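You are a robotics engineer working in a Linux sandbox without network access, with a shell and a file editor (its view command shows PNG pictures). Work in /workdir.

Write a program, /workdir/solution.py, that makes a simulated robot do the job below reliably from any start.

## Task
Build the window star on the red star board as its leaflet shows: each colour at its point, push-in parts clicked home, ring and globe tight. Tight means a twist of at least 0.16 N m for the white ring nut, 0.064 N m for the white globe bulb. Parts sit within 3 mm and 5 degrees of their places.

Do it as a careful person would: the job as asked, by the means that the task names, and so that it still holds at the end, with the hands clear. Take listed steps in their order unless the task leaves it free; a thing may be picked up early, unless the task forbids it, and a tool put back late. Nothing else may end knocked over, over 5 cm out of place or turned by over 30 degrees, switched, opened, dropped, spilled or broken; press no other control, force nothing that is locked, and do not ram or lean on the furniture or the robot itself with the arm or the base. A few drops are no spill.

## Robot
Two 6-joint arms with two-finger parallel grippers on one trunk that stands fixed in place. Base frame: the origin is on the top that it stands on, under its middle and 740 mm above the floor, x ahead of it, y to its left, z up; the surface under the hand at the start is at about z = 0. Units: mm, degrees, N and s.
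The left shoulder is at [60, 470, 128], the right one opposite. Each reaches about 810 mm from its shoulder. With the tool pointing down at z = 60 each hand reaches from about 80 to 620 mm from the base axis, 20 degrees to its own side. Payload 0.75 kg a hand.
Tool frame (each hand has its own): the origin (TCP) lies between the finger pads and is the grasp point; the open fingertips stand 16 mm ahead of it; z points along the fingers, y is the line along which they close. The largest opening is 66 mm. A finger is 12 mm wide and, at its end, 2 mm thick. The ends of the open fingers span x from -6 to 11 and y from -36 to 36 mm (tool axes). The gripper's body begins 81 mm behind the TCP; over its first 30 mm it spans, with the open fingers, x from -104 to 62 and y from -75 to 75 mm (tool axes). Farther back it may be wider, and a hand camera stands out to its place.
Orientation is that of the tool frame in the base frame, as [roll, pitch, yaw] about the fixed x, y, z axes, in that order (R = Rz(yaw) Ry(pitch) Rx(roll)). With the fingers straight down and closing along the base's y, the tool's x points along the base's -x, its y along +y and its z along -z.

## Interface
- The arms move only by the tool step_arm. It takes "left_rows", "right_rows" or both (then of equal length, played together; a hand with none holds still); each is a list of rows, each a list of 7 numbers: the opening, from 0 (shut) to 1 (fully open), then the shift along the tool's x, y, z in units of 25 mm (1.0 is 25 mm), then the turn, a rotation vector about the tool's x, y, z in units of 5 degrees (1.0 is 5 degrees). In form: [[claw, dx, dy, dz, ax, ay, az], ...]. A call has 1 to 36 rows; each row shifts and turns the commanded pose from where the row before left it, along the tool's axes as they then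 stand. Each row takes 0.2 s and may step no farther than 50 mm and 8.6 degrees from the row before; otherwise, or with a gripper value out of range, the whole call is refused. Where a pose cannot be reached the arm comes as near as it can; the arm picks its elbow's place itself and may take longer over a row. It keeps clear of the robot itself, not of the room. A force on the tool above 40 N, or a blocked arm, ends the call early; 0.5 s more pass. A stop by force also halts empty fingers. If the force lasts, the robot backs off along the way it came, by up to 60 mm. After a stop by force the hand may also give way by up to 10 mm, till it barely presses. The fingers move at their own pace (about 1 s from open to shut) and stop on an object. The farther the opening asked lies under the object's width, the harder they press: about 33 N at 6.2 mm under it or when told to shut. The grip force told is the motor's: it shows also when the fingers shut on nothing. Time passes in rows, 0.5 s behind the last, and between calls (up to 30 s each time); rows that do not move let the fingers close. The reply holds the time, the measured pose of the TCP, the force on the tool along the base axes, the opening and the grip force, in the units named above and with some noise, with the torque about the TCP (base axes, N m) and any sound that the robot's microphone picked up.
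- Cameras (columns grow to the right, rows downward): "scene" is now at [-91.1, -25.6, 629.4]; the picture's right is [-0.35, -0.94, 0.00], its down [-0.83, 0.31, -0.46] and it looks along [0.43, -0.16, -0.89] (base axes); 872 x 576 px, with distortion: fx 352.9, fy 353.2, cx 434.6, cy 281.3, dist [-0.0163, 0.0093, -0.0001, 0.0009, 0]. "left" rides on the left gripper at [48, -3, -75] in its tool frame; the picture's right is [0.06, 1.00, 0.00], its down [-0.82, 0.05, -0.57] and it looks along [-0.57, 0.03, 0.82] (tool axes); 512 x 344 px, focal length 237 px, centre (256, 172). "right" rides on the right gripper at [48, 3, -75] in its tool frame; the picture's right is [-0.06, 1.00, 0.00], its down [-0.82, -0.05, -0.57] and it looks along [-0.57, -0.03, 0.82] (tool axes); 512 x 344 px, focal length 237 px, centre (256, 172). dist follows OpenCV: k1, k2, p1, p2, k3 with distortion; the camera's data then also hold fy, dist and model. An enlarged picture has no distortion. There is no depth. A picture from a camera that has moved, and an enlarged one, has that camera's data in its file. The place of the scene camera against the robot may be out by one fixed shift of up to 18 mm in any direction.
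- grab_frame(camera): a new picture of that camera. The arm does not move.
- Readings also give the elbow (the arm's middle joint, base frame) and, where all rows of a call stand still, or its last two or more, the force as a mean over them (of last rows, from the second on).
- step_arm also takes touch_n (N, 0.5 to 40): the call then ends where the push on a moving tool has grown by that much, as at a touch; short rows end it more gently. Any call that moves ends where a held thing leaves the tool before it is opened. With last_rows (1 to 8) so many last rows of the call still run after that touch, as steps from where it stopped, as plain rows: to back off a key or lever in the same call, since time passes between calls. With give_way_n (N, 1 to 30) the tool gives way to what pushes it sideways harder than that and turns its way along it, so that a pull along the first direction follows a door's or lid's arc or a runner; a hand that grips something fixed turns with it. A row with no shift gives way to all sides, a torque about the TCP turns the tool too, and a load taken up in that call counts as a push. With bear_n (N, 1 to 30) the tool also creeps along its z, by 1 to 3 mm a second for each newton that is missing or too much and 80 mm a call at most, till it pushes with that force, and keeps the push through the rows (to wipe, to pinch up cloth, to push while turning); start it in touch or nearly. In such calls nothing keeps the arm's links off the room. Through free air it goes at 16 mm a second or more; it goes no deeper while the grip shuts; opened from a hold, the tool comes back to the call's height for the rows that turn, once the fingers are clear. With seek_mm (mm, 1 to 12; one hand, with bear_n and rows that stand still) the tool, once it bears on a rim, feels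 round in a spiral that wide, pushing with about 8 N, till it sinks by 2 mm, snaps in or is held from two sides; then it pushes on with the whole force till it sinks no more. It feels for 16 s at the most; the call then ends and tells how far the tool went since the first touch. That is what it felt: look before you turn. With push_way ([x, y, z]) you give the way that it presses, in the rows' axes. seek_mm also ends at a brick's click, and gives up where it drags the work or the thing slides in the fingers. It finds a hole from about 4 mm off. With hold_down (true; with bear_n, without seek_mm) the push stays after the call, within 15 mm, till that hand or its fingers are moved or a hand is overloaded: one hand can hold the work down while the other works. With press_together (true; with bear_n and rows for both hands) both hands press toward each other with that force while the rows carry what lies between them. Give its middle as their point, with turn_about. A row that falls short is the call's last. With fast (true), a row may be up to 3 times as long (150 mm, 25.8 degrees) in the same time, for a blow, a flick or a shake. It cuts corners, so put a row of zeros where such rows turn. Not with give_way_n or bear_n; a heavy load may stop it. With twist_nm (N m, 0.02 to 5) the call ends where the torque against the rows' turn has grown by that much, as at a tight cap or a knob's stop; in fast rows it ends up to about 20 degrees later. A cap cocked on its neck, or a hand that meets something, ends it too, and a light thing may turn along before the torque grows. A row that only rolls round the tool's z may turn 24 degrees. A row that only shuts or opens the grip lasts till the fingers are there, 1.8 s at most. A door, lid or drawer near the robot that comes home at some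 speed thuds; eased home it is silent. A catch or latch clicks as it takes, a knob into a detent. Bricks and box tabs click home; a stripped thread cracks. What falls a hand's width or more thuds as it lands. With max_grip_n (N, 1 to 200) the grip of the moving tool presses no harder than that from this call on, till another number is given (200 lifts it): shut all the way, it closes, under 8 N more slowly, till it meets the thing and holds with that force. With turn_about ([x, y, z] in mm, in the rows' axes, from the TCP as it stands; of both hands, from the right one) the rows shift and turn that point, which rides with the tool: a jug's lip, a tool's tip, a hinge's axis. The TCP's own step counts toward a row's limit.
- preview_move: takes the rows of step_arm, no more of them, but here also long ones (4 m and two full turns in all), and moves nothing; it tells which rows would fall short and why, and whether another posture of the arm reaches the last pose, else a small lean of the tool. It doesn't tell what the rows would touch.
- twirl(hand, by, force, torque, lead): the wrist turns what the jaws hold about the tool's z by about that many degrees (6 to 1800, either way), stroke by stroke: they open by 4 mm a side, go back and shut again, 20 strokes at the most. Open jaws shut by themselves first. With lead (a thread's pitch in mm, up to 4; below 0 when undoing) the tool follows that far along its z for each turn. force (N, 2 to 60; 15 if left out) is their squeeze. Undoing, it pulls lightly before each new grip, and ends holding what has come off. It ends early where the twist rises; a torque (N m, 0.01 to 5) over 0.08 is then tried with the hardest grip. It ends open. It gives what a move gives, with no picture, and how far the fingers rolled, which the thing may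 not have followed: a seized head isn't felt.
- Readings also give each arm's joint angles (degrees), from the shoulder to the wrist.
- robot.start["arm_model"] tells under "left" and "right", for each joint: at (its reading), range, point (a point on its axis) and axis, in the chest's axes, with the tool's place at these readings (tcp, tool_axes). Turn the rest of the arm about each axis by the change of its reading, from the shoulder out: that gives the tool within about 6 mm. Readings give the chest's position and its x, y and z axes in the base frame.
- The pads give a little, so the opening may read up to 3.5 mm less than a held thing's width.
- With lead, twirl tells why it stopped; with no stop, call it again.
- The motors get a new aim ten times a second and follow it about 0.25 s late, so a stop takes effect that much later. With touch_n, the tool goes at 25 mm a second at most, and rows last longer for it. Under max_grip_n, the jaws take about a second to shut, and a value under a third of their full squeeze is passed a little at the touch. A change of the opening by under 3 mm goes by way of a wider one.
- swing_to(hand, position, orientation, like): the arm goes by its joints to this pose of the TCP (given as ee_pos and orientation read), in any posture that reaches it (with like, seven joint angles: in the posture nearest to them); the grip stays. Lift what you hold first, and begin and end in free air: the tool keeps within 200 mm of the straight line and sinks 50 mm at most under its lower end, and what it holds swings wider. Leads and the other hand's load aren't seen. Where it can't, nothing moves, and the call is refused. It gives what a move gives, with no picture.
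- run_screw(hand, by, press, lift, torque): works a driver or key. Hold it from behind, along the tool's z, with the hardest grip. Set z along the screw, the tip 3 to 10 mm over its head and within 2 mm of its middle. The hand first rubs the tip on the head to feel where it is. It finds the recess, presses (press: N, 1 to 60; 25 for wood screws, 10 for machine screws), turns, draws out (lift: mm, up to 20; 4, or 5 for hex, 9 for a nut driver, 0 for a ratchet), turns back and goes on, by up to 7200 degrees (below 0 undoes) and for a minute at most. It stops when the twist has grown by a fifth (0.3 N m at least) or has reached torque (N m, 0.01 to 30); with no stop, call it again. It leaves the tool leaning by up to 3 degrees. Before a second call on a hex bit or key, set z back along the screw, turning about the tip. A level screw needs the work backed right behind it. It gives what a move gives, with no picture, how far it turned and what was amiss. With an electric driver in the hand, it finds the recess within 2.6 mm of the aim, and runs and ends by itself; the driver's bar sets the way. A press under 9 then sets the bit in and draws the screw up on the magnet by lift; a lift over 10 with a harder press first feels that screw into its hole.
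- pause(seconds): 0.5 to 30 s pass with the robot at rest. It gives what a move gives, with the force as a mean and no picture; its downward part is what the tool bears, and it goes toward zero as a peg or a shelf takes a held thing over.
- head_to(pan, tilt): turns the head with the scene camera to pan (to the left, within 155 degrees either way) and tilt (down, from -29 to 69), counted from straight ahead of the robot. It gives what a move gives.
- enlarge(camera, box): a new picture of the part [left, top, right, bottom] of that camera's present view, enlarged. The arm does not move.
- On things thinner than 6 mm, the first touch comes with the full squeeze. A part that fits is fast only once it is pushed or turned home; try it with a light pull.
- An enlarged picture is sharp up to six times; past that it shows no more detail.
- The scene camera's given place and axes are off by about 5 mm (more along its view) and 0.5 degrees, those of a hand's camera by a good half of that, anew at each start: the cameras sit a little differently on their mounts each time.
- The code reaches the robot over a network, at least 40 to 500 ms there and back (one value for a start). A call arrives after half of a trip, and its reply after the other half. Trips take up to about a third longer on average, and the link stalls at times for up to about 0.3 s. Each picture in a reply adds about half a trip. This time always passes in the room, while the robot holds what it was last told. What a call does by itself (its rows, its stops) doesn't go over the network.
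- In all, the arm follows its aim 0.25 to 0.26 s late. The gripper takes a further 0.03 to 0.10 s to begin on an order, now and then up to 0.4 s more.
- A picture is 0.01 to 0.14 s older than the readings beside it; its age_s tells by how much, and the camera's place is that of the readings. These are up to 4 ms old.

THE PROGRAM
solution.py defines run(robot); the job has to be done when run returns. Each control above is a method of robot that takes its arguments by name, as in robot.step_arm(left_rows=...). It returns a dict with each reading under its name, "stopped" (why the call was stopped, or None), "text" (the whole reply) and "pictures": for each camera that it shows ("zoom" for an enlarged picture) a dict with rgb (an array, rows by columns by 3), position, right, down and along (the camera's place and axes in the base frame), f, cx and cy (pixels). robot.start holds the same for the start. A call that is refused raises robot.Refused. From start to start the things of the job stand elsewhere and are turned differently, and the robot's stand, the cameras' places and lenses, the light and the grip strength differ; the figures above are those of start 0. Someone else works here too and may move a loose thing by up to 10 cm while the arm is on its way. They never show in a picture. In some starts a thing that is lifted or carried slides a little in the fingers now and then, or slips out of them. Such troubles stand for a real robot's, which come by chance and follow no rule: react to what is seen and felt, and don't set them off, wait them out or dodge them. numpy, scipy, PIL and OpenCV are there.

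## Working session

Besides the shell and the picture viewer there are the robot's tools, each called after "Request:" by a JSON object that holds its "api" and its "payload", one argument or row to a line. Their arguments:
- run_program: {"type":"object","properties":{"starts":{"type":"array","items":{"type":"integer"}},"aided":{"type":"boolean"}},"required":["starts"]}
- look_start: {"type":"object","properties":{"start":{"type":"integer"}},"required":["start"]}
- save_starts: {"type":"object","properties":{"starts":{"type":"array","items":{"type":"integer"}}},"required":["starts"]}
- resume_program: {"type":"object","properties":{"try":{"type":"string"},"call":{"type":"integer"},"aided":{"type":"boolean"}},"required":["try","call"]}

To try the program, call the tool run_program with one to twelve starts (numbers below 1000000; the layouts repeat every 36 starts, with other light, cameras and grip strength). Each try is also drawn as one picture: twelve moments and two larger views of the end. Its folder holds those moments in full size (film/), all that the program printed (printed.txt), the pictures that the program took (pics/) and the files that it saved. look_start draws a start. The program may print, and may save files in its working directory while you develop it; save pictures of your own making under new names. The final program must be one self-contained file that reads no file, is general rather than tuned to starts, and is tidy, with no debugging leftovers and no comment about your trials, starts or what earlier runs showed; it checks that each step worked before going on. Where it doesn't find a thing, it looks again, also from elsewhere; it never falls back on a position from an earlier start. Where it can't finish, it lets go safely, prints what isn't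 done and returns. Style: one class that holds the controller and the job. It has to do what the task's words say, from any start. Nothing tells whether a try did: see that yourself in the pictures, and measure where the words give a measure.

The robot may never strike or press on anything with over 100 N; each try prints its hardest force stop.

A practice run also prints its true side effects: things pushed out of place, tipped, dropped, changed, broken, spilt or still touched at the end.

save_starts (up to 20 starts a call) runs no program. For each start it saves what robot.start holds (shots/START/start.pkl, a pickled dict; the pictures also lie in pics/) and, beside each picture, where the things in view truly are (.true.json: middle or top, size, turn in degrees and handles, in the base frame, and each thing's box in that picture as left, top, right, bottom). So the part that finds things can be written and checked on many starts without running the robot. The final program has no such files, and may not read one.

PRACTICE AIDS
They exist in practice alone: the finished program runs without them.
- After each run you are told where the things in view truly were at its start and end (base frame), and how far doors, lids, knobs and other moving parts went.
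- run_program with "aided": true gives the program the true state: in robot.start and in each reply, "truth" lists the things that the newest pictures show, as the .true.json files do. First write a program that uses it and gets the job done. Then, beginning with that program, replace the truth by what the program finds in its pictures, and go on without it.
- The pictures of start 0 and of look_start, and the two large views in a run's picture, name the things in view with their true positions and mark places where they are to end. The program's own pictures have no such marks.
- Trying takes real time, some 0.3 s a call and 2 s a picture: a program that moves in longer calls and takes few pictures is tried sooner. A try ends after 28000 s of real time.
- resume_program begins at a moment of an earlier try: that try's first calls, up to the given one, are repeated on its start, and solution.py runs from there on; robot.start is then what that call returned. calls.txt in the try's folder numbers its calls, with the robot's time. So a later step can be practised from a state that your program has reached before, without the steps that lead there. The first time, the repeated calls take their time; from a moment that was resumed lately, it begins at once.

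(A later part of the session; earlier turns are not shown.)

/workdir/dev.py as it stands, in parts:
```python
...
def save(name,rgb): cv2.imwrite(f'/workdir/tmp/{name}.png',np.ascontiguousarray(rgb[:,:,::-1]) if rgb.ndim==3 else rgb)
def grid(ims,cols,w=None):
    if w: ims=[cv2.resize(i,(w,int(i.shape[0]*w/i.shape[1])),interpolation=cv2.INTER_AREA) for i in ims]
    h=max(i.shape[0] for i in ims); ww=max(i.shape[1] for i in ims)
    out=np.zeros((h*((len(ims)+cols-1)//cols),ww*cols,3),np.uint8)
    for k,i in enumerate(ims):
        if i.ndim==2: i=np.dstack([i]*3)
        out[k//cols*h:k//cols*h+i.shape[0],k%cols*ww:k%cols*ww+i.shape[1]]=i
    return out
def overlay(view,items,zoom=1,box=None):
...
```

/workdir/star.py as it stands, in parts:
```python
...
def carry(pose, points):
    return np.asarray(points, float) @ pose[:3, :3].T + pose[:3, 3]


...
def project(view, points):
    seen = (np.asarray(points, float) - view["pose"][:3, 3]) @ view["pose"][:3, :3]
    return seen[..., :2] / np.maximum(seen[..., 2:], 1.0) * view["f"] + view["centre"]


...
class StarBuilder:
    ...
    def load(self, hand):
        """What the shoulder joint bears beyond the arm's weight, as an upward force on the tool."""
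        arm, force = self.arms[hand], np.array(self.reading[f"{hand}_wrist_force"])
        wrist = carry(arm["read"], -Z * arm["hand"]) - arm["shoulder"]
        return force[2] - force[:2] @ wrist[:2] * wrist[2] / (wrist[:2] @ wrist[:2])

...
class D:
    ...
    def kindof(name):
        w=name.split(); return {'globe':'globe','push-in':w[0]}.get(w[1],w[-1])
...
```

Request:
{"api": "run_program", "payload": {
  "starts": [0,1,2,3,4,5,6,7,8,9,10,11],
  "aided": true
}}

```text
start 0: the program ran to its end; ended at 11 s after 16 calls; force stops 0; side effects: none; picture: runs/020_start0/film.png
truly, at the start (base frame, mm): gold star middle [404.0, 210.0, 19.0], turned -90.0 degrees; silver reflector cup middle [231.0, -189.0, 15.0], turned -25.0 degrees; silver reflector cup middle [390.0, -572.0, 7.0], turned -136.0 degrees; silver reflector cup middle [280.0, -388.0, 18.0], turned 171.0 degrees; silver reflector cup middle [440.0, -501.0, 18.0], turned 31.0 degrees; silver reflector cup middle [405.0, -255.0, 18.0], turned -90.0 degrees; glass fuse middle [229.0, -128.0, 3.0], turned 103.0 degrees; white lamp holder middle [269.0, -330.0, 36.0], turned -119.0 degrees; white ring nut middle [356.0, -464.0, 17.0], turned -138.0 degrees; white globe bulb middle [313.0, -259.0, 41.0], turned -29.0 degrees; green lamp sleeve middle [194.0, -370.0, 20.0], turned -174.0 degrees; yellow push-in bulb middle [206.0, -521.0, 27.0], turned -13.0 degrees; green lamp sleeve middle [467.0, -284.0, 31.0], turned 113.0 degrees; red push-in bulb middle [514.0, -562.0, 27.0], turned 42.0 degrees; green lamp sleeve middle [298.0, -517.0, 31.0], turned 31.0 degrees; blue push-in bulb middle [384.0, -403.0, 38.0], turned 119.0 degrees
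truly, at the end (base frame, mm): gold star middle [404.0, 210.0, 19.0], turned -90.0 degrees; silver reflector cup middle [231.0, -189.0, 15.0], turned -25.0 degrees; silver reflector cup middle [390.0, -572.0, 7.0], turned -136.0 degrees; silver reflector cup middle [280.0, -388.0, 18.0], turned 171.0 degrees; silver reflector cup middle [440.0, -501.0, 18.0], turned 31.0 degrees; silver reflector cup middle [405.0, -255.0, 18.0], turned -90.0 degrees; glass fuse middle [229.0, -128.0, 3.0], turned 103.0 degrees; white lamp holder middle [269.0, -330.0, 36.0], turned -119.0 degrees; white ring nut middle [356.0, -464.0, 17.0], turned -138.0 degrees; white globe bulb middle [313.0, -259.0, 41.0], turned -29.0 degrees; green lamp sleeve middle [194.0, -370.0, 20.0], turned -174.0 degrees; yellow push-in bulb middle [206.0, -521.0, 27.0], turned -13.0 degrees; green lamp sleeve middle [467.0, -284.0, 31.0], turned 113.0 degrees; red push-in bulb middle [514.0, -562.0, 27.0], turned 42.0 degrees; green lamp sleeve middle [298.0, -517.0, 31.0], turned 31.0 degrees; blue push-in bulb middle [384.0, -403.0, 38.0], turned 119.0 degrees

start 1: the program ran to its end; ended at 13 s after 16 calls; force stops 0; side effects: none; picture: runs/020_start1/film.png
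truly, at the start (base frame, mm): gold star middle [404.0, 210.0, 19.0], turned -90.0 degrees; silver reflector cup middle [201.0, -40.0, 7.0], turned 83.0 degrees; silver reflector cup middle [346.0, -247.0, 18.0], turned 118.0 degrees; silver reflector cup middle [335.0, -399.0, 18.0], turned -90.0 degrees; silver reflector cup middle [267.0, -249.0, 18.0], turned 124.0 degrees; silver reflector cup middle [405.0, -255.0, 18.0], turned -90.0 degrees; glass fuse middle [262.0, 178.0, 14.0], turned 142.0 degrees; white lamp holder middle [496.0, -556.0, 25.0], turned 98.0 degrees; white ring nut middle [427.0, -322.0, 17.0], turned -153.0 degrees; white globe bulb middle [450.0, -488.0, 41.0], turned 59.0 degrees; green lamp sleeve middle [221.0, -438.0, 20.0], turned 32.0 degrees; yellow push-in bulb middle [334.0, -509.0, 38.0], turned -87.0 degrees; green lamp sleeve middle [180.0, -279.0, 20.0], turned 80.0 degrees; red push-in bulb middle [436.0, -406.0, 38.0], turned -123.0 degrees; green lamp sleeve middle [215.0, -137.0, 20.0], turned 51.0 degrees; blue push-in bulb middle [268.0, -353.0, 38.0], turned 66.0 degrees
truly, at the end (base frame, mm): gold star middle [404.0, 210.0, 19.0], turned -90.0 degrees; silver reflector cup middle [201.0, -40.0, 7.0], turned 83.0 degrees; silver reflector cup middle [346.0, -247.0, 18.0], turned 118.0 degrees; silver reflector cup middle [335.0, -399.0, 18.0], turned -90.0 degrees; silver reflector cup middle [267.0, -249.0, 18.0], turned 124.0 degrees; silver reflector cup middle [405.0, -255.0, 18.0], turned -90.0 degrees; glass fuse middle [262.0, 178.0, 14.0], turned 142.0 degrees; white lamp holder middle [496.0, -556.0, 25.0], turned 98.0 degrees; white ring nut middle [427.0, -322.0, 17.0], turned -153.0 degrees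; white globe bulb middle [450.0, -488.0, 41.0], turned 59.0 degrees; green lamp sleeve middle [221.0, -438.0, 20.0], turned 32.0 degrees; yellow push-in bulb middle [334.0, -509.0, 38.0], turned -87.0 degrees; green lamp sleeve middle [180.0, -279.0, 20.0], turned 80.0 degrees; red push-in bulb middle [436.0, -406.0, 38.0], turned -123.0 degrees; green lamp sleeve middle [215.0, -137.0, 20.0], turned 51.0 degrees; blue push-in bulb middle [268.0, -353.0, 38.0], turned 66.0 degrees

start 2: the program ran to its end; ended at 8 s after 16 calls; force stops 0; side effects: none; picture: runs/020_start2/film.png
truly, at the start (base frame, mm): gold star middle [389.0, 194.0, 19.0], turned -80.0 degrees; silver reflector cup middle [267.0, -398.0, 18.0], turned 180.0 degrees; silver reflector cup middle [199.0, -285.0, 7.0], turned -73.0 degrees; silver reflector cup middle [487.0, -564.0, 7.0], turned 27.0 degrees; silver reflector cup middle [181.0, -410.0, 7.0], turned 148.0 degrees; silver reflector cup middle [430.0, -244.0, 18.0], turned 70.0 degrees; glass fuse middle [184.0, -161.0, 3.0], turned 98.0 degrees; white lamp holder middle [262.0, -473.0, 36.0], turned 163.0 degrees; white ring nut middle [367.0, -334.0, 17.0], turned -15.0 degrees; white globe bulb middle [294.0, -576.0, 30.0], turned -159.0 degrees; green lamp sleeve middle [321.0, -266.0, 31.0], turned -11.0 degrees; yellow push-in bulb middle [451.0, -301.0, 38.0], turned -92.0 degrees; green lamp sleeve middle [317.0, -477.0, 31.0], turned -163.0 degrees; red push-in bulb middle [226.0, -203.0, 27.0], turned -170.0 degrees; green lamp sleeve middle [282.0, -337.0, 31.0], turned 135.0 degrees; blue push-in bulb middle [516.0, -365.0, 38.0], turned 139.0 degrees
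truly, at the end (base frame, mm): gold star middle [389.0, 194.0, 19.0], turned -80.0 degrees; silver reflector cup middle [267.0, -398.0, 18.0], turned 180.0 degrees; silver reflector cup middle [199.0, -285.0, 7.0], turned -73.0 degrees; silver reflector cup middle [487.0, -564.0, 7.0], turned 27.0 degrees; silver reflector cup middle [181.0, -410.0, 7.0], turned 148.0 degrees; silver reflector cup middle [430.0, -244.0, 18.0], turned 70.0 degrees; glass fuse middle [184.0, -161.0, 3.0], turned 98.0 degrees; white lamp holder middle [262.0, -473.0, 36.0], turned 163.0 degrees; white ring nut middle [367.0, -334.0, 17.0], turned -15.0 degrees; white globe bulb middle [294.0, -576.0, 30.0], turned -159.0 degrees; green lamp sleeve middle [321.0, -266.0, 31.0], turned -11.0 degrees; yellow push-in bulb middle [451.0, -301.0, 38.0], turned -92.0 degrees; green lamp sleeve middle [317.0, -477.0, 31.0], turned -163.0 degrees; red push-in bulb middle [226.0, -203.0, 27.0], turned -170.0 degrees; green lamp sleeve middle [282.0, -337.0, 31.0], turned 135.0 degrees; blue push-in bulb middle [516.0, -365.0, 38.0], turned 139.0 degrees

start 3: the program ran to its end; ended at 8 s after 16 calls; force stops 0; side effects: none; picture: runs/020_start3/film.png
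truly, at the start (base frame, mm): gold star middle [404.0, 210.0, 19.0], turned -90.0 degrees; silver reflector cup middle [230.0, -522.0, 14.0], turned -166.0 degrees; silver reflector cup middle [211.0, -191.0, 7.0], turned 142.0 degrees; silver reflector cup middle [309.0, -526.0, 18.0], turned 26.0 degrees; silver reflector cup middle [209.0, -322.0, 7.0], turned -77.0 degrees; silver reflector cup middle [299.0, -430.0, 18.0], turned 8.0 degrees; glass fuse middle [213.0, 25.0, 3.0], turned 44.0 degrees; white lamp holder middle [335.0, -365.0, 36.0], turned -29.0 degrees; white ring nut middle [109.0, -298.0, 6.0], turned 102.0 degrees; white globe bulb middle [508.0, -422.0, 41.0], turned 75.0 degrees; green lamp sleeve middle [393.0, -332.0, 31.0], turned 118.0 degrees; yellow push-in bulb middle [268.0, -374.0, 38.0], turned -119.0 degrees; green lamp sleeve middle [327.0, -289.0, 31.0], turned -173.0 degrees; red push-in bulb middle [495.0, -512.0, 38.0], turned -153.0 degrees; green lamp sleeve middle [217.0, -252.0, 20.0], turned -58.0 degrees; blue push-in bulb middle [430.0, -241.0, 38.0], turned 79.0 degrees
truly, at the end (base frame, mm): gold star middle [404.0, 210.0, 19.0], turned -90.0 degrees; silver reflector cup middle [230.0, -522.0, 14.0], turned -166.0 degrees; silver reflector cup middle [211.0, -191.0, 7.0], turned 142.0 degrees; silver reflector cup middle [309.0, -526.0, 18.0], turned 26.0 degrees; silver reflector cup middle [209.0, -322.0, 7.0], turned -77.0 degrees; silver reflector cup middle [299.0, -430.0, 18.0], turned 8.0 degrees; glass fuse middle [213.0, 25.0, 3.0], turned 44.0 degrees; white lamp holder middle [335.0, -365.0, 36.0], turned -29.0 degrees; white ring nut middle [109.0, -298.0, 6.0], turned 102.0 degrees; white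 globe bulb middle [508.0, -422.0, 41.0], turned 75.0 degrees; green lamp sleeve middle [393.0, -332.0, 31.0], turned 118.0 degrees; yellow push-in bulb middle [268.0, -374.0, 38.0], turned -119.0 degrees; green lamp sleeve middle [327.0, -289.0, 31.0], turned -173.0 degrees; red push-in bulb middle [495.0, -512.0, 38.0], turned -153.0 degrees; green lamp sleeve middle [217.0, -252.0, 20.0], turned -58.0 degrees; blue push-in bulb middle [430.0, -241.0, 38.0], turned 79.0 degrees

start 4: the program ran to its end; ended at 10 s after 16 calls; force stops 0; side effects: none; picture: runs/020_start4/film.png
truly, at the start (base frame, mm): gold star middle [404.0, 210.0, 19.0], turned -90.0 degrees; silver reflector cup middle [388.0, -246.0, 18.0], turned 37.0 degrees; silver reflector cup middle [416.0, -320.0, 18.0], turned 177.0 degrees; silver reflector cup middle [198.0, -412.0, 7.0], turned 61.0 degrees; silver reflector cup middle [326.0, -406.0, 18.0], turned -25.0 degrees; silver reflector cup middle [245.0, -263.0, 18.0], turned 123.0 degrees; glass fuse middle [197.0, 5.0, 3.0], turned 2.0 degrees; white lamp holder middle [386.0, -422.0, 36.0], turned -4.0 degrees; white ring nut middle [322.0, -565.0, 6.0], turned 148.0 degrees; white globe bulb middle [321.0, -488.0, 41.0], turned -3.0 degrees; green lamp sleeve middle [199.0, -118.0, 20.0], turned 114.0 degrees; yellow push-in bulb middle [469.0, -406.0, 38.0], turned -32.0 degrees; green lamp sleeve middle [190.0, -237.0, 20.0], turned 54.0 degrees; red push-in bulb middle [489.0, -261.0, 40.0], turned -90.0 degrees; green lamp sleeve middle [325.0, -250.0, 31.0], turned -135.0 degrees; blue push-in bulb middle [478.0, -533.0, 38.0], turned 38.0 degrees
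truly, at the end (base frame, mm): gold star middle [404.0, 210.0, 19.0], turned -90.0 degrees; silver reflector cup middle [388.0, -246.0, 18.0], turned 37.0 degrees; silver reflector cup middle [416.0, -320.0, 18.0], turned 177.0 degrees; silver reflector cup middle [198.0, -412.0, 7.0], turned 61.0 degrees; silver reflector cup middle [326.0, -406.0, 18.0], turned -25.0 degrees; silver reflector cup middle [245.0, -263.0, 18.0], turned 123.0 degrees; glass fuse middle [197.0, 5.0, 3.0], turned 2.0 degrees; white lamp holder middle [386.0, -422.0, 36.0], turned -4.0 degrees; white ring nut middle [322.0, -565.0, 6.0], turned 148.0 degrees; white globe bulb middle [321.0, -488.0, 41.0], turned -3.0 degrees; green lamp sleeve middle [199.0, -118.0, 20.0], turned 114.0 degrees; yellow push-in bulb middle [469.0, -406.0, 38.0], turned -32.0 degrees; green lamp sleeve middle [190.0, -237.0, 20.0], turned 54.0 degrees; red push-in bulb middle [489.0, -261.0, 40.0], turned -90.0 degrees; green lamp sleeve middle [325.0, -250.0, 31.0], turned -135.0 degrees; blue push-in bulb middle [478.0, -533.0, 38.0], turned 38.0 degrees

start 5: the program ran to its end; ended at 12 s after 16 calls; force stops 0; side effects: none; picture: runs/020_start5/film.png
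truly, at the start (base frame, mm): gold star middle [368.0, 248.0, 19.0], turned -90.0 degrees; silver reflector cup middle [247.0, -555.0, 7.0], turned -1.0 degrees; silver reflector cup middle [287.0, -469.0, 18.0], turned 52.0 degrees; silver reflector cup middle [335.0, -543.0, 14.0], turned -104.0 degrees; silver reflector cup middle [184.0, -408.0, 7.0], turned -61.0 degrees; silver reflector cup middle [202.0, -314.0, 7.0], turned 78.0 degrees; glass fuse middle [513.0, 99.0, 14.0], turned 75.0 degrees; white lamp holder middle [376.0, -322.0, 36.0], turned 44.0 degrees; white ring nut middle [327.0, -397.0, 17.0], turned -76.0 degrees; white globe bulb middle [356.0, -251.0, 41.0], turned 40.0 degrees; green lamp sleeve middle [283.0, -307.0, 31.0], turned 101.0 degrees; yellow push-in bulb middle [401.0, -545.0, 27.0], turned -74.0 degrees; green lamp sleeve middle [456.0, -274.0, 31.0], turned -102.0 degrees; red push-in bulb middle [187.0, -189.0, 27.0], turned 67.0 degrees; green lamp sleeve middle [202.0, -139.0, 20.0], turned -17.0 degrees; blue push-in bulb middle [532.0, -447.0, 22.0], turned 72.0 degrees
truly, at the end (base frame, mm): gold star middle [368.0, 248.0, 19.0], turned -90.0 degrees; silver reflector cup middle [247.0, -555.0, 7.0], turned -1.0 degrees; silver reflector cup middle [287.0, -469.0, 18.0], turned 52.0 degrees; silver reflector cup middle [335.0, -543.0, 14.0], turned -104.0 degrees; silver reflector cup middle [184.0, -408.0, 7.0], turned -61.0 degrees; silver reflector cup middle [202.0, -314.0, 7.0], turned 78.0 degrees; glass fuse middle [513.0, 99.0, 14.0], turned 75.0 degrees; white lamp holder middle [376.0, -322.0, 36.0], turned 44.0 degrees; white ring nut middle [327.0, -397.0, 17.0], turned -76.0 degrees; white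 globe bulb middle [356.0, -251.0, 41.0], turned 40.0 degrees; green lamp sleeve middle [283.0, -307.0, 31.0], turned 101.0 degrees; yellow push-in bulb middle [401.0, -545.0, 27.0], turned -74.0 degrees; green lamp sleeve middle [456.0, -274.0, 31.0], turned -102.0 degrees; red push-in bulb middle [187.0, -189.0, 27.0], turned 67.0 degrees; green lamp sleeve middle [202.0, -139.0, 20.0], turned -17.0 degrees; blue push-in bulb middle [532.0, -447.0, 22.0], turned 72.0 degrees

start 6: the program ran to its end; ended at 7 s after 16 calls; force stops 0; side effects: none; picture: runs/020_start6/film.png
truly, at the start (base frame, mm): gold star middle [404.0, 210.0, 19.0], turned -90.0 degrees; silver reflector cup middle [418.0, -408.0, 18.0], turned -169.0 degrees; silver reflector cup middle [384.0, -322.0, 18.0], turned -66.0 degrees; silver reflector cup middle [175.0, -366.0, 7.0], turned 122.0 degrees; silver reflector cup middle [283.0, -489.0, 18.0], turned -117.0 degrees; silver reflector cup middle [204.0, -167.0, 7.0], turned -125.0 degrees; glass fuse middle [217.0, -1.0, 3.0], turned 57.0 degrees; white lamp holder middle [365.0, -602.0, 17.0], turned -174.0 degrees; white ring nut middle [424.0, -254.0, 17.0], turned 100.0 degrees; white globe bulb middle [216.0, -292.0, 30.0], turned -143.0 degrees; green lamp sleeve middle [188.0, -426.0, 20.0], turned 31.0 degrees; yellow push-in bulb middle [505.0, -565.0, 27.0], turned 125.0 degrees; green lamp sleeve middle [379.0, -461.0, 31.0], turned 53.0 degrees; red push-in bulb middle [439.0, -351.0, 20.0], turned -136.0 degrees; green lamp sleeve middle [341.0, -246.0, 31.0], turned 172.0 degrees; blue push-in bulb middle [251.0, -367.0, 38.0], turned 173.0 degrees
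truly, at the end (base frame, mm): gold star middle [404.0, 210.0, 19.0], turned -90.0 degrees; silver reflector cup middle [418.0, -408.0, 18.0], turned -169.0 degrees; silver reflector cup middle [384.0, -322.0, 18.0], turned -66.0 degrees; silver reflector cup middle [175.0, -366.0, 7.0], turned 122.0 degrees; silver reflector cup middle [283.0, -489.0, 18.0], turned -117.0 degrees; silver reflector cup middle [204.0, -167.0, 7.0], turned -125.0 degrees; glass fuse middle [217.0, -1.0, 3.0], turned 57.0 degrees; white lamp holder middle [365.0, -602.0, 17.0], turned -174.0 degrees; white ring nut middle [424.0, -254.0, 17.0], turned 100.0 degrees; white globe bulb middle [216.0, -292.0, 30.0], turned -143.0 degrees; green lamp sleeve middle [188.0, -426.0, 20.0], turned 31.0 degrees; yellow push-in bulb middle [505.0, -565.0, 27.0], turned 125.0 degrees; green lamp sleeve middle [379.0, -461.0, 31.0], turned 53.0 degrees; red push-in bulb middle [439.0, -351.0, 20.0], turned -136.0 degrees; green lamp sleeve middle [341.0, -246.0, 31.0], turned 172.0 degrees; blue push-in bulb middle [251.0, -367.0, 38.0], turned 173.0 degrees

start 7: the program ran to its end; ended at 10 s after 16 calls; force stops 0; side effects: none; picture: runs/020_start7/film.png
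truly, at the start (base frame, mm): gold star middle [404.0, 210.0, 19.0], turned -90.0 degrees; silver reflector cup middle [214.0, -101.0, 7.0], turned -18.0 degrees; silver reflector cup middle [214.0, -34.0, 7.0], turned -19.0 degrees; silver reflector cup middle [239.0, -341.0, 18.0], turned -12.0 degrees; silver reflector cup middle [311.0, -263.0, 18.0], turned 135.0 degrees; silver reflector cup middle [232.0, -476.0, 16.0], turned -86.0 degrees; glass fuse middle [234.0, 78.0, 12.0], turned -171.0 degrees; white lamp holder middle [313.0, -567.0, 25.0], turned -59.0 degrees; white ring nut middle [419.0, -273.0, 17.0], turned 11.0 degrees; white globe bulb middle [508.0, -336.0, 41.0], turned 76.0 degrees; green lamp sleeve middle [333.0, -381.0, 31.0], turned -40.0 degrees; yellow push-in bulb middle [465.0, -492.0, 38.0], turned -4.0 degrees; green lamp sleeve middle [379.0, -568.0, 10.0], turned 7.0 degrees; red push-in bulb middle [412.0, -441.0, 38.0], turned -131.0 degrees; green lamp sleeve middle [247.0, -533.0, 31.0], turned 156.0 degrees; blue push-in bulb middle [181.0, -316.0, 27.0], turned 96.0 degrees
truly, at the end (base frame, mm): gold star middle [404.0, 210.0, 19.0], turned -90.0 degrees; silver reflector cup middle [214.0, -101.0, 7.0], turned -18.0 degrees; silver reflector cup middle [214.0, -34.0, 7.0], turned -19.0 degrees; silver reflector cup middle [239.0, -341.0, 18.0], turned -12.0 degrees; silver reflector cup middle [311.0, -263.0, 18.0], turned 135.0 degrees; silver reflector cup middle [232.0, -476.0, 16.0], turned -86.0 degrees; glass fuse middle [234.0, 78.0, 12.0], turned -171.0 degrees; white lamp holder middle [313.0, -567.0, 25.0], turned -59.0 degrees; white ring nut middle [419.0, -273.0, 17.0], turned 11.0 degrees;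 white globe bulb middle [508.0, -336.0, 41.0], turned 76.0 degrees; green lamp sleeve middle [333.0, -381.0, 31.0], turned -40.0 degrees; yellow push-in bulb middle [465.0, -492.0, 38.0], turned -4.0 degrees; green lamp sleeve middle [379.0, -568.0, 10.0], turned 7.0 degrees; red push-in bulb middle [412.0, -441.0, 38.0], turned -131.0 degrees; green lamp sleeve middle [247.0, -533.0, 31.0], turned 156.0 degrees; blue push-in bulb middle [181.0, -316.0, 27.0], turned 96.0 degrees

start 8: the program ran to its end; ended at 10 s after 16 calls; force stops 0; side effects: none; picture: runs/020_start8/film.png
truly, at the start (base frame, mm): gold star middle [404.0, 210.0, 19.0], turned -90.0 degrees; silver reflector cup middle [260.0, -250.0, 18.0], turned 57.0 degrees; silver reflector cup middle [180.0, -275.0, 7.0], turned 175.0 degrees; silver reflector cup middle [403.0, -545.0, 13.0], turned -20.0 degrees; silver reflector cup middle [227.0, -477.0, 13.0], turned -111.0 degrees; silver reflector cup middle [323.0, -250.0, 18.0], turned 101.0 degrees; glass fuse middle [184.0, -133.0, 3.0], turned -124.0 degrees; white lamp holder middle [360.0, -375.0, 36.0], turned 126.0 degrees; white ring nut middle [157.0, -194.0, 6.0], turned -60.0 degrees; white globe bulb middle [207.0, -544.0, 30.0], turned 110.0 degrees; green lamp sleeve middle [324.0, -559.0, 20.0], turned -22.0 degrees; yellow push-in bulb middle [252.0, -307.0, 38.0], turned -44.0 degrees; green lamp sleeve middle [520.0, -341.0, 31.0], turned 179.0 degrees; red push-in bulb middle [519.0, -272.0, 38.0], turned -45.0 degrees; green lamp sleeve middle [419.0, -318.0, 31.0], turned -133.0 degrees; blue push-in bulb middle [229.0, -359.0, 27.0], turned -73.0 degrees
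truly, at the end (base frame, mm): gold star middle [404.0, 210.0, 19.0], turned -90.0 degrees; silver reflector cup middle [260.0, -250.0, 18.0], turned 57.0 degrees; silver reflector cup middle [180.0, -275.0, 7.0], turned 175.0 degrees; silver reflector cup middle [403.0, -545.0, 13.0], turned -20.0 degrees; silver reflector cup middle [227.0, -477.0, 13.0], turned -111.0 degrees; silver reflector cup middle [323.0, -250.0, 18.0], turned 101.0 degrees; glass fuse middle [184.0, -133.0, 3.0], turned -124.0 degrees; white lamp holder middle [360.0, -375.0, 36.0], turned 126.0 degrees; white ring nut middle [157.0, -194.0, 6.0], turned -60.0 degrees; white globe bulb middle [207.0, -544.0, 30.0], turned 110.0 degrees; green lamp sleeve middle [324.0, -559.0, 20.0], turned -22.0 degrees; yellow push-in bulb middle [252.0, -307.0, 38.0], turned -44.0 degrees; green lamp sleeve middle [520.0, -341.0, 31.0], turned 179.0 degrees; red push-in bulb middle [519.0, -272.0, 38.0], turned -45.0 degrees; green lamp sleeve middle [419.0, -318.0, 31.0], turned -133.0 degrees; blue push-in bulb middle [229.0, -359.0, 27.0], turned -73.0 degrees

start 9: the program ran to its end; ended at 10 s after 16 calls; force stops 0; side effects: none; picture: runs/020_start9/film.png
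truly, at the start (base frame, mm): gold star middle [330.0, 211.0, 19.0], turned 96.0 degrees; silver reflector cup middle [203.0, -136.0, 7.0], turned -125.0 degrees; silver reflector cup middle [196.0, -454.0, 7.0], turned -32.0 degrees; silver reflector cup middle [317.0, -424.0, 18.0], turned 87.0 degrees; silver reflector cup middle [217.0, -328.0, 7.0], turned 122.0 degrees; silver reflector cup middle [177.0, -208.0, 7.0], turned 59.0 degrees; glass fuse middle [178.0, -58.0, 3.0], turned 154.0 degrees; white lamp holder middle [339.0, -567.0, 25.0], turned 46.0 degrees; white ring nut middle [405.0, -327.0, 17.0], turned -90.0 degrees; white globe bulb middle [282.0, -250.0, 41.0], turned -88.0 degrees; green lamp sleeve middle [239.0, -390.0, 31.0], turned 31.0 degrees; yellow push-in bulb middle [450.0, -560.0, 27.0], turned 33.0 degrees; green lamp sleeve middle [218.0, -273.0, 20.0], turned -30.0 degrees; red push-in bulb middle [445.0, -521.0, 38.0], turned -15.0 degrees; green lamp sleeve middle [457.0, -391.0, 31.0], turned -107.0 degrees; blue push-in bulb middle [532.0, -412.0, 22.0], turned -87.0 degrees
truly, at the end (base frame, mm): gold star middle [330.0, 211.0, 19.0], turned 96.0 degrees; silver reflector cup middle [203.0, -136.0, 7.0], turned -125.0 degrees; silver reflector cup middle [196.0, -454.0, 7.0], turned -32.0 degrees; silver reflector cup middle [317.0, -424.0, 18.0], turned 87.0 degrees; silver reflector cup middle [217.0, -328.0, 7.0], turned 122.0 degrees; silver reflector cup middle [177.0, -208.0, 7.0], turned 59.0 degrees; glass fuse middle [178.0, -58.0, 3.0], turned 154.0 degrees; white lamp holder middle [339.0, -567.0, 25.0], turned 46.0 degrees; white ring nut middle [405.0, -327.0, 17.0], turned -90.0 degrees; white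 globe bulb middle [282.0, -250.0, 41.0], turned -88.0 degrees; green lamp sleeve middle [239.0, -390.0, 31.0], turned 31.0 degrees; yellow push-in bulb middle [450.0, -560.0, 27.0], turned 33.0 degrees; green lamp sleeve middle [218.0, -273.0, 20.0], turned -30.0 degrees; red push-in bulb middle [445.0, -521.0, 38.0], turned -15.0 degrees; green lamp sleeve middle [457.0, -391.0, 31.0], turned -107.0 degrees; blue push-in bulb middle [532.0, -412.0, 22.0], turned -87.0 degrees

start 10: the program ran to its end; ended at 14 s after 16 calls; force stops 0; side effects: none; picture: runs/020_start10/film.png
truly, at the start (base frame, mm): gold star middle [404.0, 210.0, 19.0], turned -90.0 degrees; silver reflector cup middle [212.0, -229.0, 7.0], turned 172.0 degrees; silver reflector cup middle [217.0, -174.0, 7.0], turned -81.0 degrees; silver reflector cup middle [180.0, -286.0, 7.0], turned 96.0 degrees; silver reflector cup middle [391.0, -339.0, 18.0], turned 143.0 degrees; silver reflector cup middle [205.0, -417.0, 7.0], turned -19.0 degrees; glass fuse middle [245.0, 19.0, 14.0], turned -123.0 degrees; white lamp holder middle [188.0, -351.0, 25.0], turned 169.0 degrees; white ring nut middle [439.0, -270.0, 17.0], turned -91.0 degrees; white globe bulb middle [402.0, -434.0, 41.0], turned -27.0 degrees; green lamp sleeve middle [404.0, -513.0, 31.0], turned 88.0 degrees; yellow push-in bulb middle [257.0, -417.0, 38.0], turned 125.0 degrees; green lamp sleeve middle [202.0, 3.0, 20.0], turned 139.0 degrees; red push-in bulb middle [354.0, -236.0, 38.0], turned -148.0 degrees; green lamp sleeve middle [332.0, -524.0, 31.0], turned 4.0 degrees; blue push-in bulb middle [392.0, -573.0, 27.0], turned 178.0 degrees
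truly, at the end (base frame, mm): gold star middle [404.0, 210.0, 19.0], turned -90.0 degrees; silver reflector cup middle [212.0, -229.0, 7.0], turned 172.0 degrees; silver reflector cup middle [217.0, -174.0, 7.0], turned -81.0 degrees; silver reflector cup middle [180.0, -286.0, 7.0], turned 96.0 degrees; silver reflector cup middle [391.0, -339.0, 18.0], turned 143.0 degrees; silver reflector cup middle [205.0, -417.0, 7.0], turned -19.0 degrees; glass fuse middle [245.0, 19.0, 14.0], turned -123.0 degrees; white lamp holder middle [188.0, -351.0, 25.0], turned 169.0 degrees; white ring nut middle [439.0, -270.0, 17.0], turned -91.0 degrees; white globe bulb middle [402.0, -434.0, 41.0], turned -27.0 degrees; green lamp sleeve middle [404.0, -513.0, 31.0], turned 88.0 degrees; yellow push-in bulb middle [257.0, -417.0, 38.0], turned 125.0 degrees; green lamp sleeve middle [202.0, 3.0, 20.0], turned 139.0 degrees; red push-in bulb middle [354.0, -236.0, 38.0], turned -148.0 degrees; green lamp sleeve middle [332.0, -524.0, 31.0], turned 4.0 degrees; blue push-in bulb middle [392.0, -573.0, 27.0], turned 178.0 degrees

start 11: the program ran to its end; ended at 14 s after 16 calls; force stops 0; side effects: none; picture: runs/020_start11/film.png
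truly, at the start (base frame, mm): gold star middle [404.0, 210.0, 19.0], turned -90.0 degrees; silver reflector cup middle [195.0, -291.0, 7.0], turned 54.0 degrees; silver reflector cup middle [354.0, -292.0, 18.0], turned -84.0 degrees; silver reflector cup middle [282.0, -324.0, 18.0], turned 128.0 degrees; silver reflector cup middle [335.0, -469.0, 18.0], turned -90.0 degrees; silver reflector cup middle [326.0, -238.0, 18.0], turned 11.0 degrees; glass fuse middle [222.0, -39.0, 3.0], turned 121.0 degrees; white lamp holder middle [260.0, -500.0, 36.0], turned 95.0 degrees; white ring nut middle [439.0, -429.0, 17.0], turned -18.0 degrees; white globe bulb middle [354.0, -620.0, 30.0], turned 105.0 degrees; green lamp sleeve middle [221.0, -159.0, 20.0], turned -29.0 degrees; yellow push-in bulb middle [390.0, -367.0, 38.0], turned -33.0 degrees; green lamp sleeve middle [182.0, -96.0, 20.0], turned 64.0 degrees; red push-in bulb middle [452.0, -350.0, 38.0], turned -81.0 degrees; green lamp sleeve middle [208.0, -375.0, 20.0], turned 8.0 degrees; blue push-in bulb middle [217.0, -234.0, 27.0], turned 86.0 degrees
truly, at the end (base frame, mm): gold star middle [404.0, 210.0, 19.0], turned -90.0 degrees; silver reflector cup middle [195.0, -291.0, 7.0], turned 54.0 degrees; silver reflector cup middle [354.0, -292.0, 18.0], turned -84.0 degrees; silver reflector cup middle [282.0, -324.0, 18.0], turned 128.0 degrees; silver reflector cup middle [335.0, -469.0, 18.0], turned -90.0 degrees; silver reflector cup middle [326.0, -238.0, 18.0], turned 11.0 degrees; glass fuse middle [222.0, -39.0, 3.0], turned 121.0 degrees; white lamp holder middle [260.0, -500.0, 36.0], turned 95.0 degrees; white ring nut middle [439.0, -429.0, 17.0], turned -18.0 degrees; white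 globe bulb middle [354.0, -620.0, 30.0], turned 105.0 degrees; green lamp sleeve middle [221.0, -159.0, 20.0], turned -29.0 degrees; yellow push-in bulb middle [390.0, -367.0, 38.0], turned -33.0 degrees; green lamp sleeve middle [182.0, -96.0, 20.0], turned 64.0 degrees; red push-in bulb middle [452.0, -350.0, 38.0], turned -81.0 degrees; green lamp sleeve middle [208.0, -375.0, 20.0], turned 8.0 degrees; blue push-in bulb middle [217.0, -234.0, 27.0], turned 86.0 degrees
```

```bash
cd /workdir; rm data/s*.pkl; for s in 0 1 2 3 4 5 6 7 8 9 10 11; do cp runs/020_start$s/survey.pkl data/s$s.pkl; done; cat >> dev.py <<'E'
def survey(s):
    d=pickle.load(open(f'/workdir/data/s{s}.pkl','rb'))
    for v in d['views']: v['rgb']=cv2.imdecode(v['rgb'],1).astype(np.float32)
    for t in d['truth']: t['kind']=kindof(t['name']); t['p']=(d['board']@np.r_[np.array(t['centre'])-[373.3,-84.7,0],1])[:3]
    return d
def bestview(d,p):
    import star as S
    return min(d['views'][1:],key=lambda v:(np.abs(S.project(v,p)-v['centre'])/[436,288]).max())
E
python - <<'E'
from dev import *
import star as S
ims=[]
for s in range(12):
    d=survey(s); print(s,len(d['truth']),d['board'][:2,3],[round(v['f']) for v in d['views']] if s==0 else '')
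    p=[t for t in d['truth'] if t['kind']=='fuse'][0]['p']
    ims.append(overlay(bestview(d,p),[],box=(p,26,240)))
    if s in(3,7,11):
        for q in ((-40,0,28),(-97,181,18)):
            q=S.carry(d['board'],q); ims.append(overlay(bestview(d,q),[],box=(q,26,240)))
save('a',grid(ims,6))
save('b',grid([np.clip(v['rgb'],0,255).astype(np.uint8) for v in d['views']],3,430))
E
```

```text
0 16 [380.25 -86.13] [943, 1926, 1617, 1829, 1526, 1730, 1423, 1634, 1339]
1 16 [365.52 -83.83] 
2 16 [367.33 -84.85] 
3 16 [370.09 -76.84] 
4 16 [376.65 -76.18] 
5 16 [382.03 -80.97] 
6 16 [379.23 -81.11] 
7 16 [355.08 -91.19] 
8 16 [371.64 -72.57] 
9 16 [363.36 -77.87] 
10 16 [ 378.7  -102.43] 
11 16 [375.15 -85.82] 
```

View /workdir/tmp/a.png

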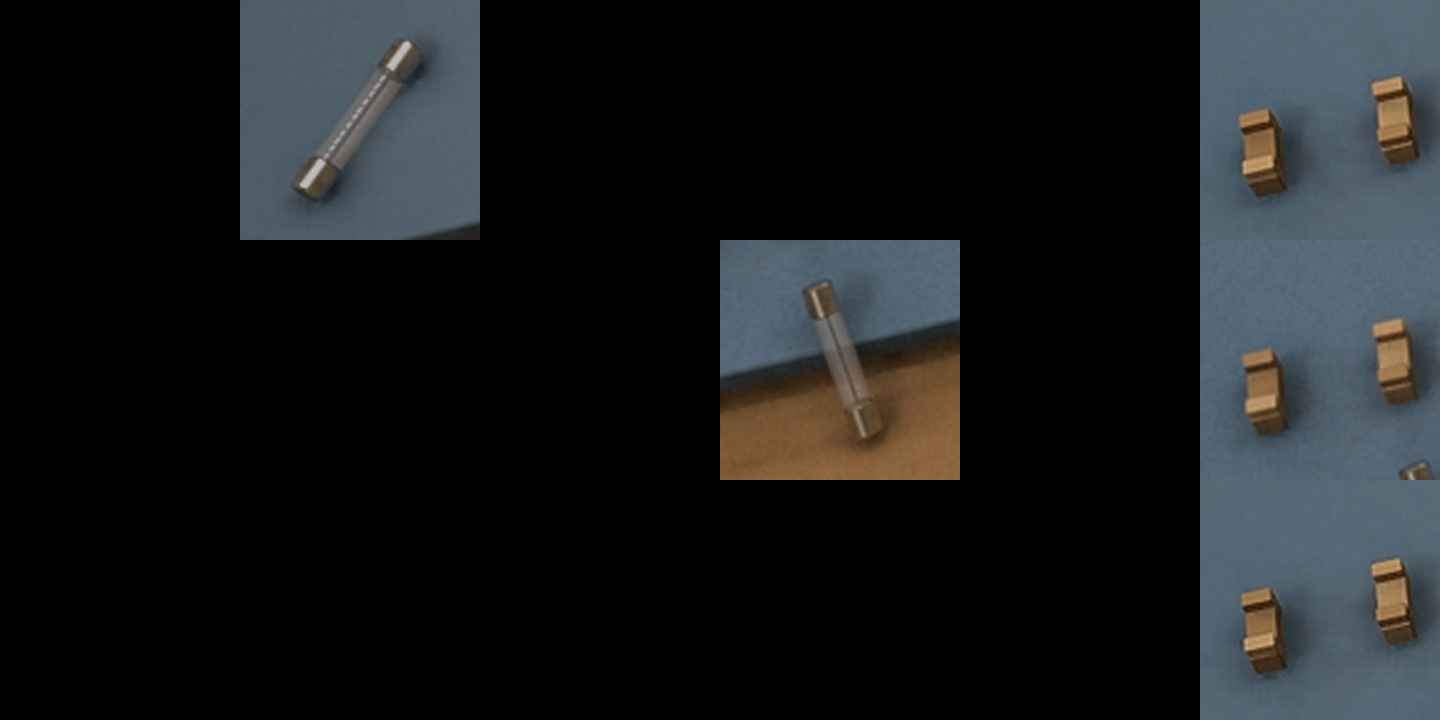

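View /workdir/tmp/b.png

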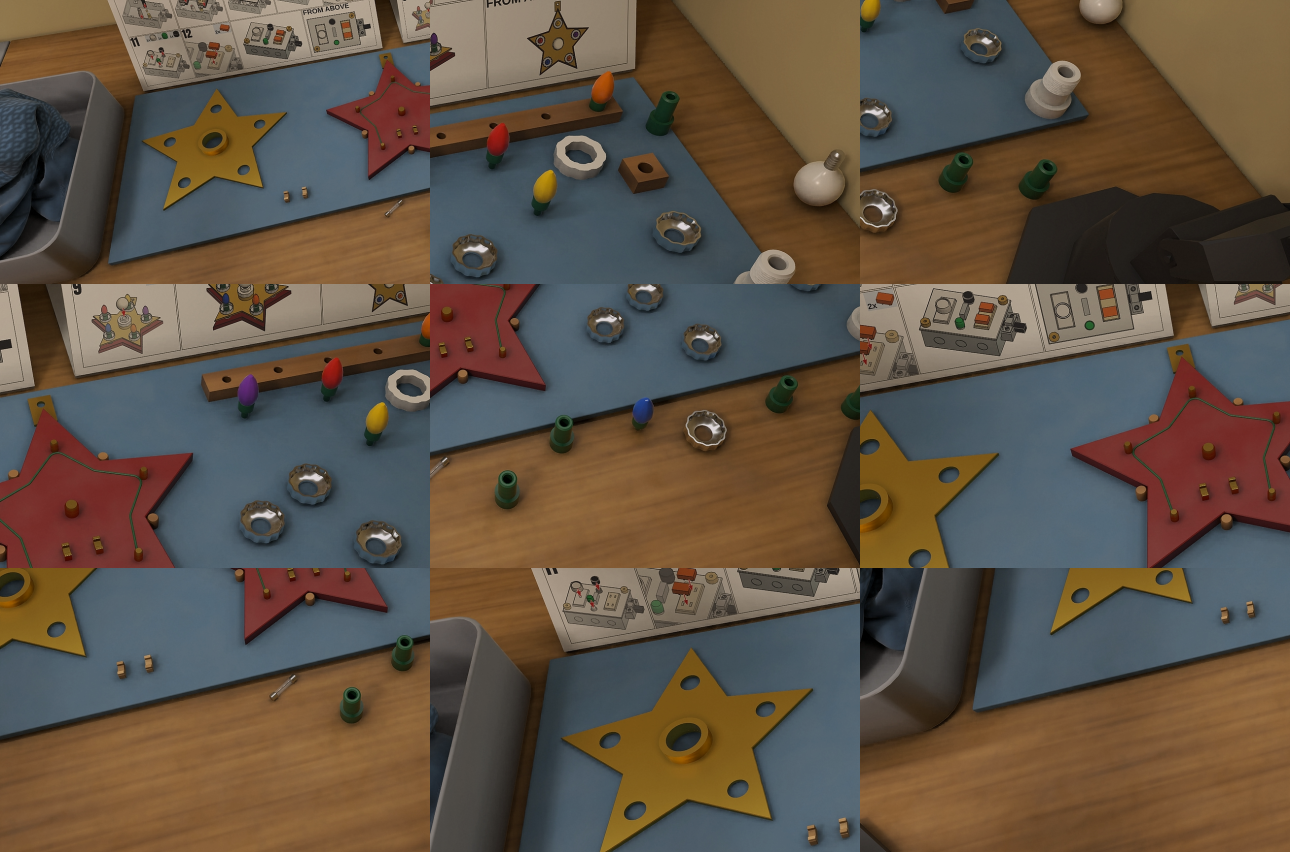

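```bash
cd /workdir; python - <<'E'
from dev import *
import star as S
ims=[]
for s in range(12):
    d=survey(s)
    p=[t for t in d['truth'] if t['kind']=='fuse'][0]['p']
    Q=[p]+([S.carry(d['board'],(-40,0,28))] if s in(3,7) else [])
    for q in Q:
        v=bestview(d,q); c=S.project(v,q); o=overlay(v,[],box=(q,26,200)); print(s,q,c,o.mean().round(),o.shape)
        ims.append(o)
save('a',grid(ims,7))
E
```

```text
0 [ 236.35 -130.75    3.  ] [1210.66   65.61] 0.0 (200, 200, 3)
1 [254.38 178.93  14.  ] [598.96 147.97] 92.0 (200, 200, 3)
2 [ 178.78 -162.99    3.  ] [1296.08  126.04] 0.0 (200, 200, 3)
3 [208.9   31.55   3.  ] [925.39 167.  ] 0.0 (200, 200, 3)
3 [330.09 -77.17  28.  ] [1083.4  -104.67] 0.0 (200, 200, 3)
4 [200.63  14.07   3.  ] [972.85 195.46] 0.0 (200, 200, 3)
5 [521.01 103.28  14.  ] [ 730.03 -258.71] 0.0 (200, 200, 3)
6 [223.12   2.95   3.  ] [978.05 153.79] 0.0 (200, 200, 3)
7 [216.28  71.93  12.  ] [810.46 152.03] 85.0 (200, 200, 3)
7 [315.08 -91.07  28.  ] [1085.04  -98.86] 0.0 (200, 200, 3)
8 [ 182.43 -121.23    3.  ] [1250.28  145.24] 0.0 (200, 200, 3)
9 [167.93 -52.11   3.  ] [1104.95  192.51] 0.0 (200, 200, 3)
10 [250.72   1.66  14.  ] [922.59 102.56] 0.0 (200, 200, 3)
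11 [223.88 -40.02   3.  ] [1047.95  129.98] 0.0 (200, 200, 3)
```

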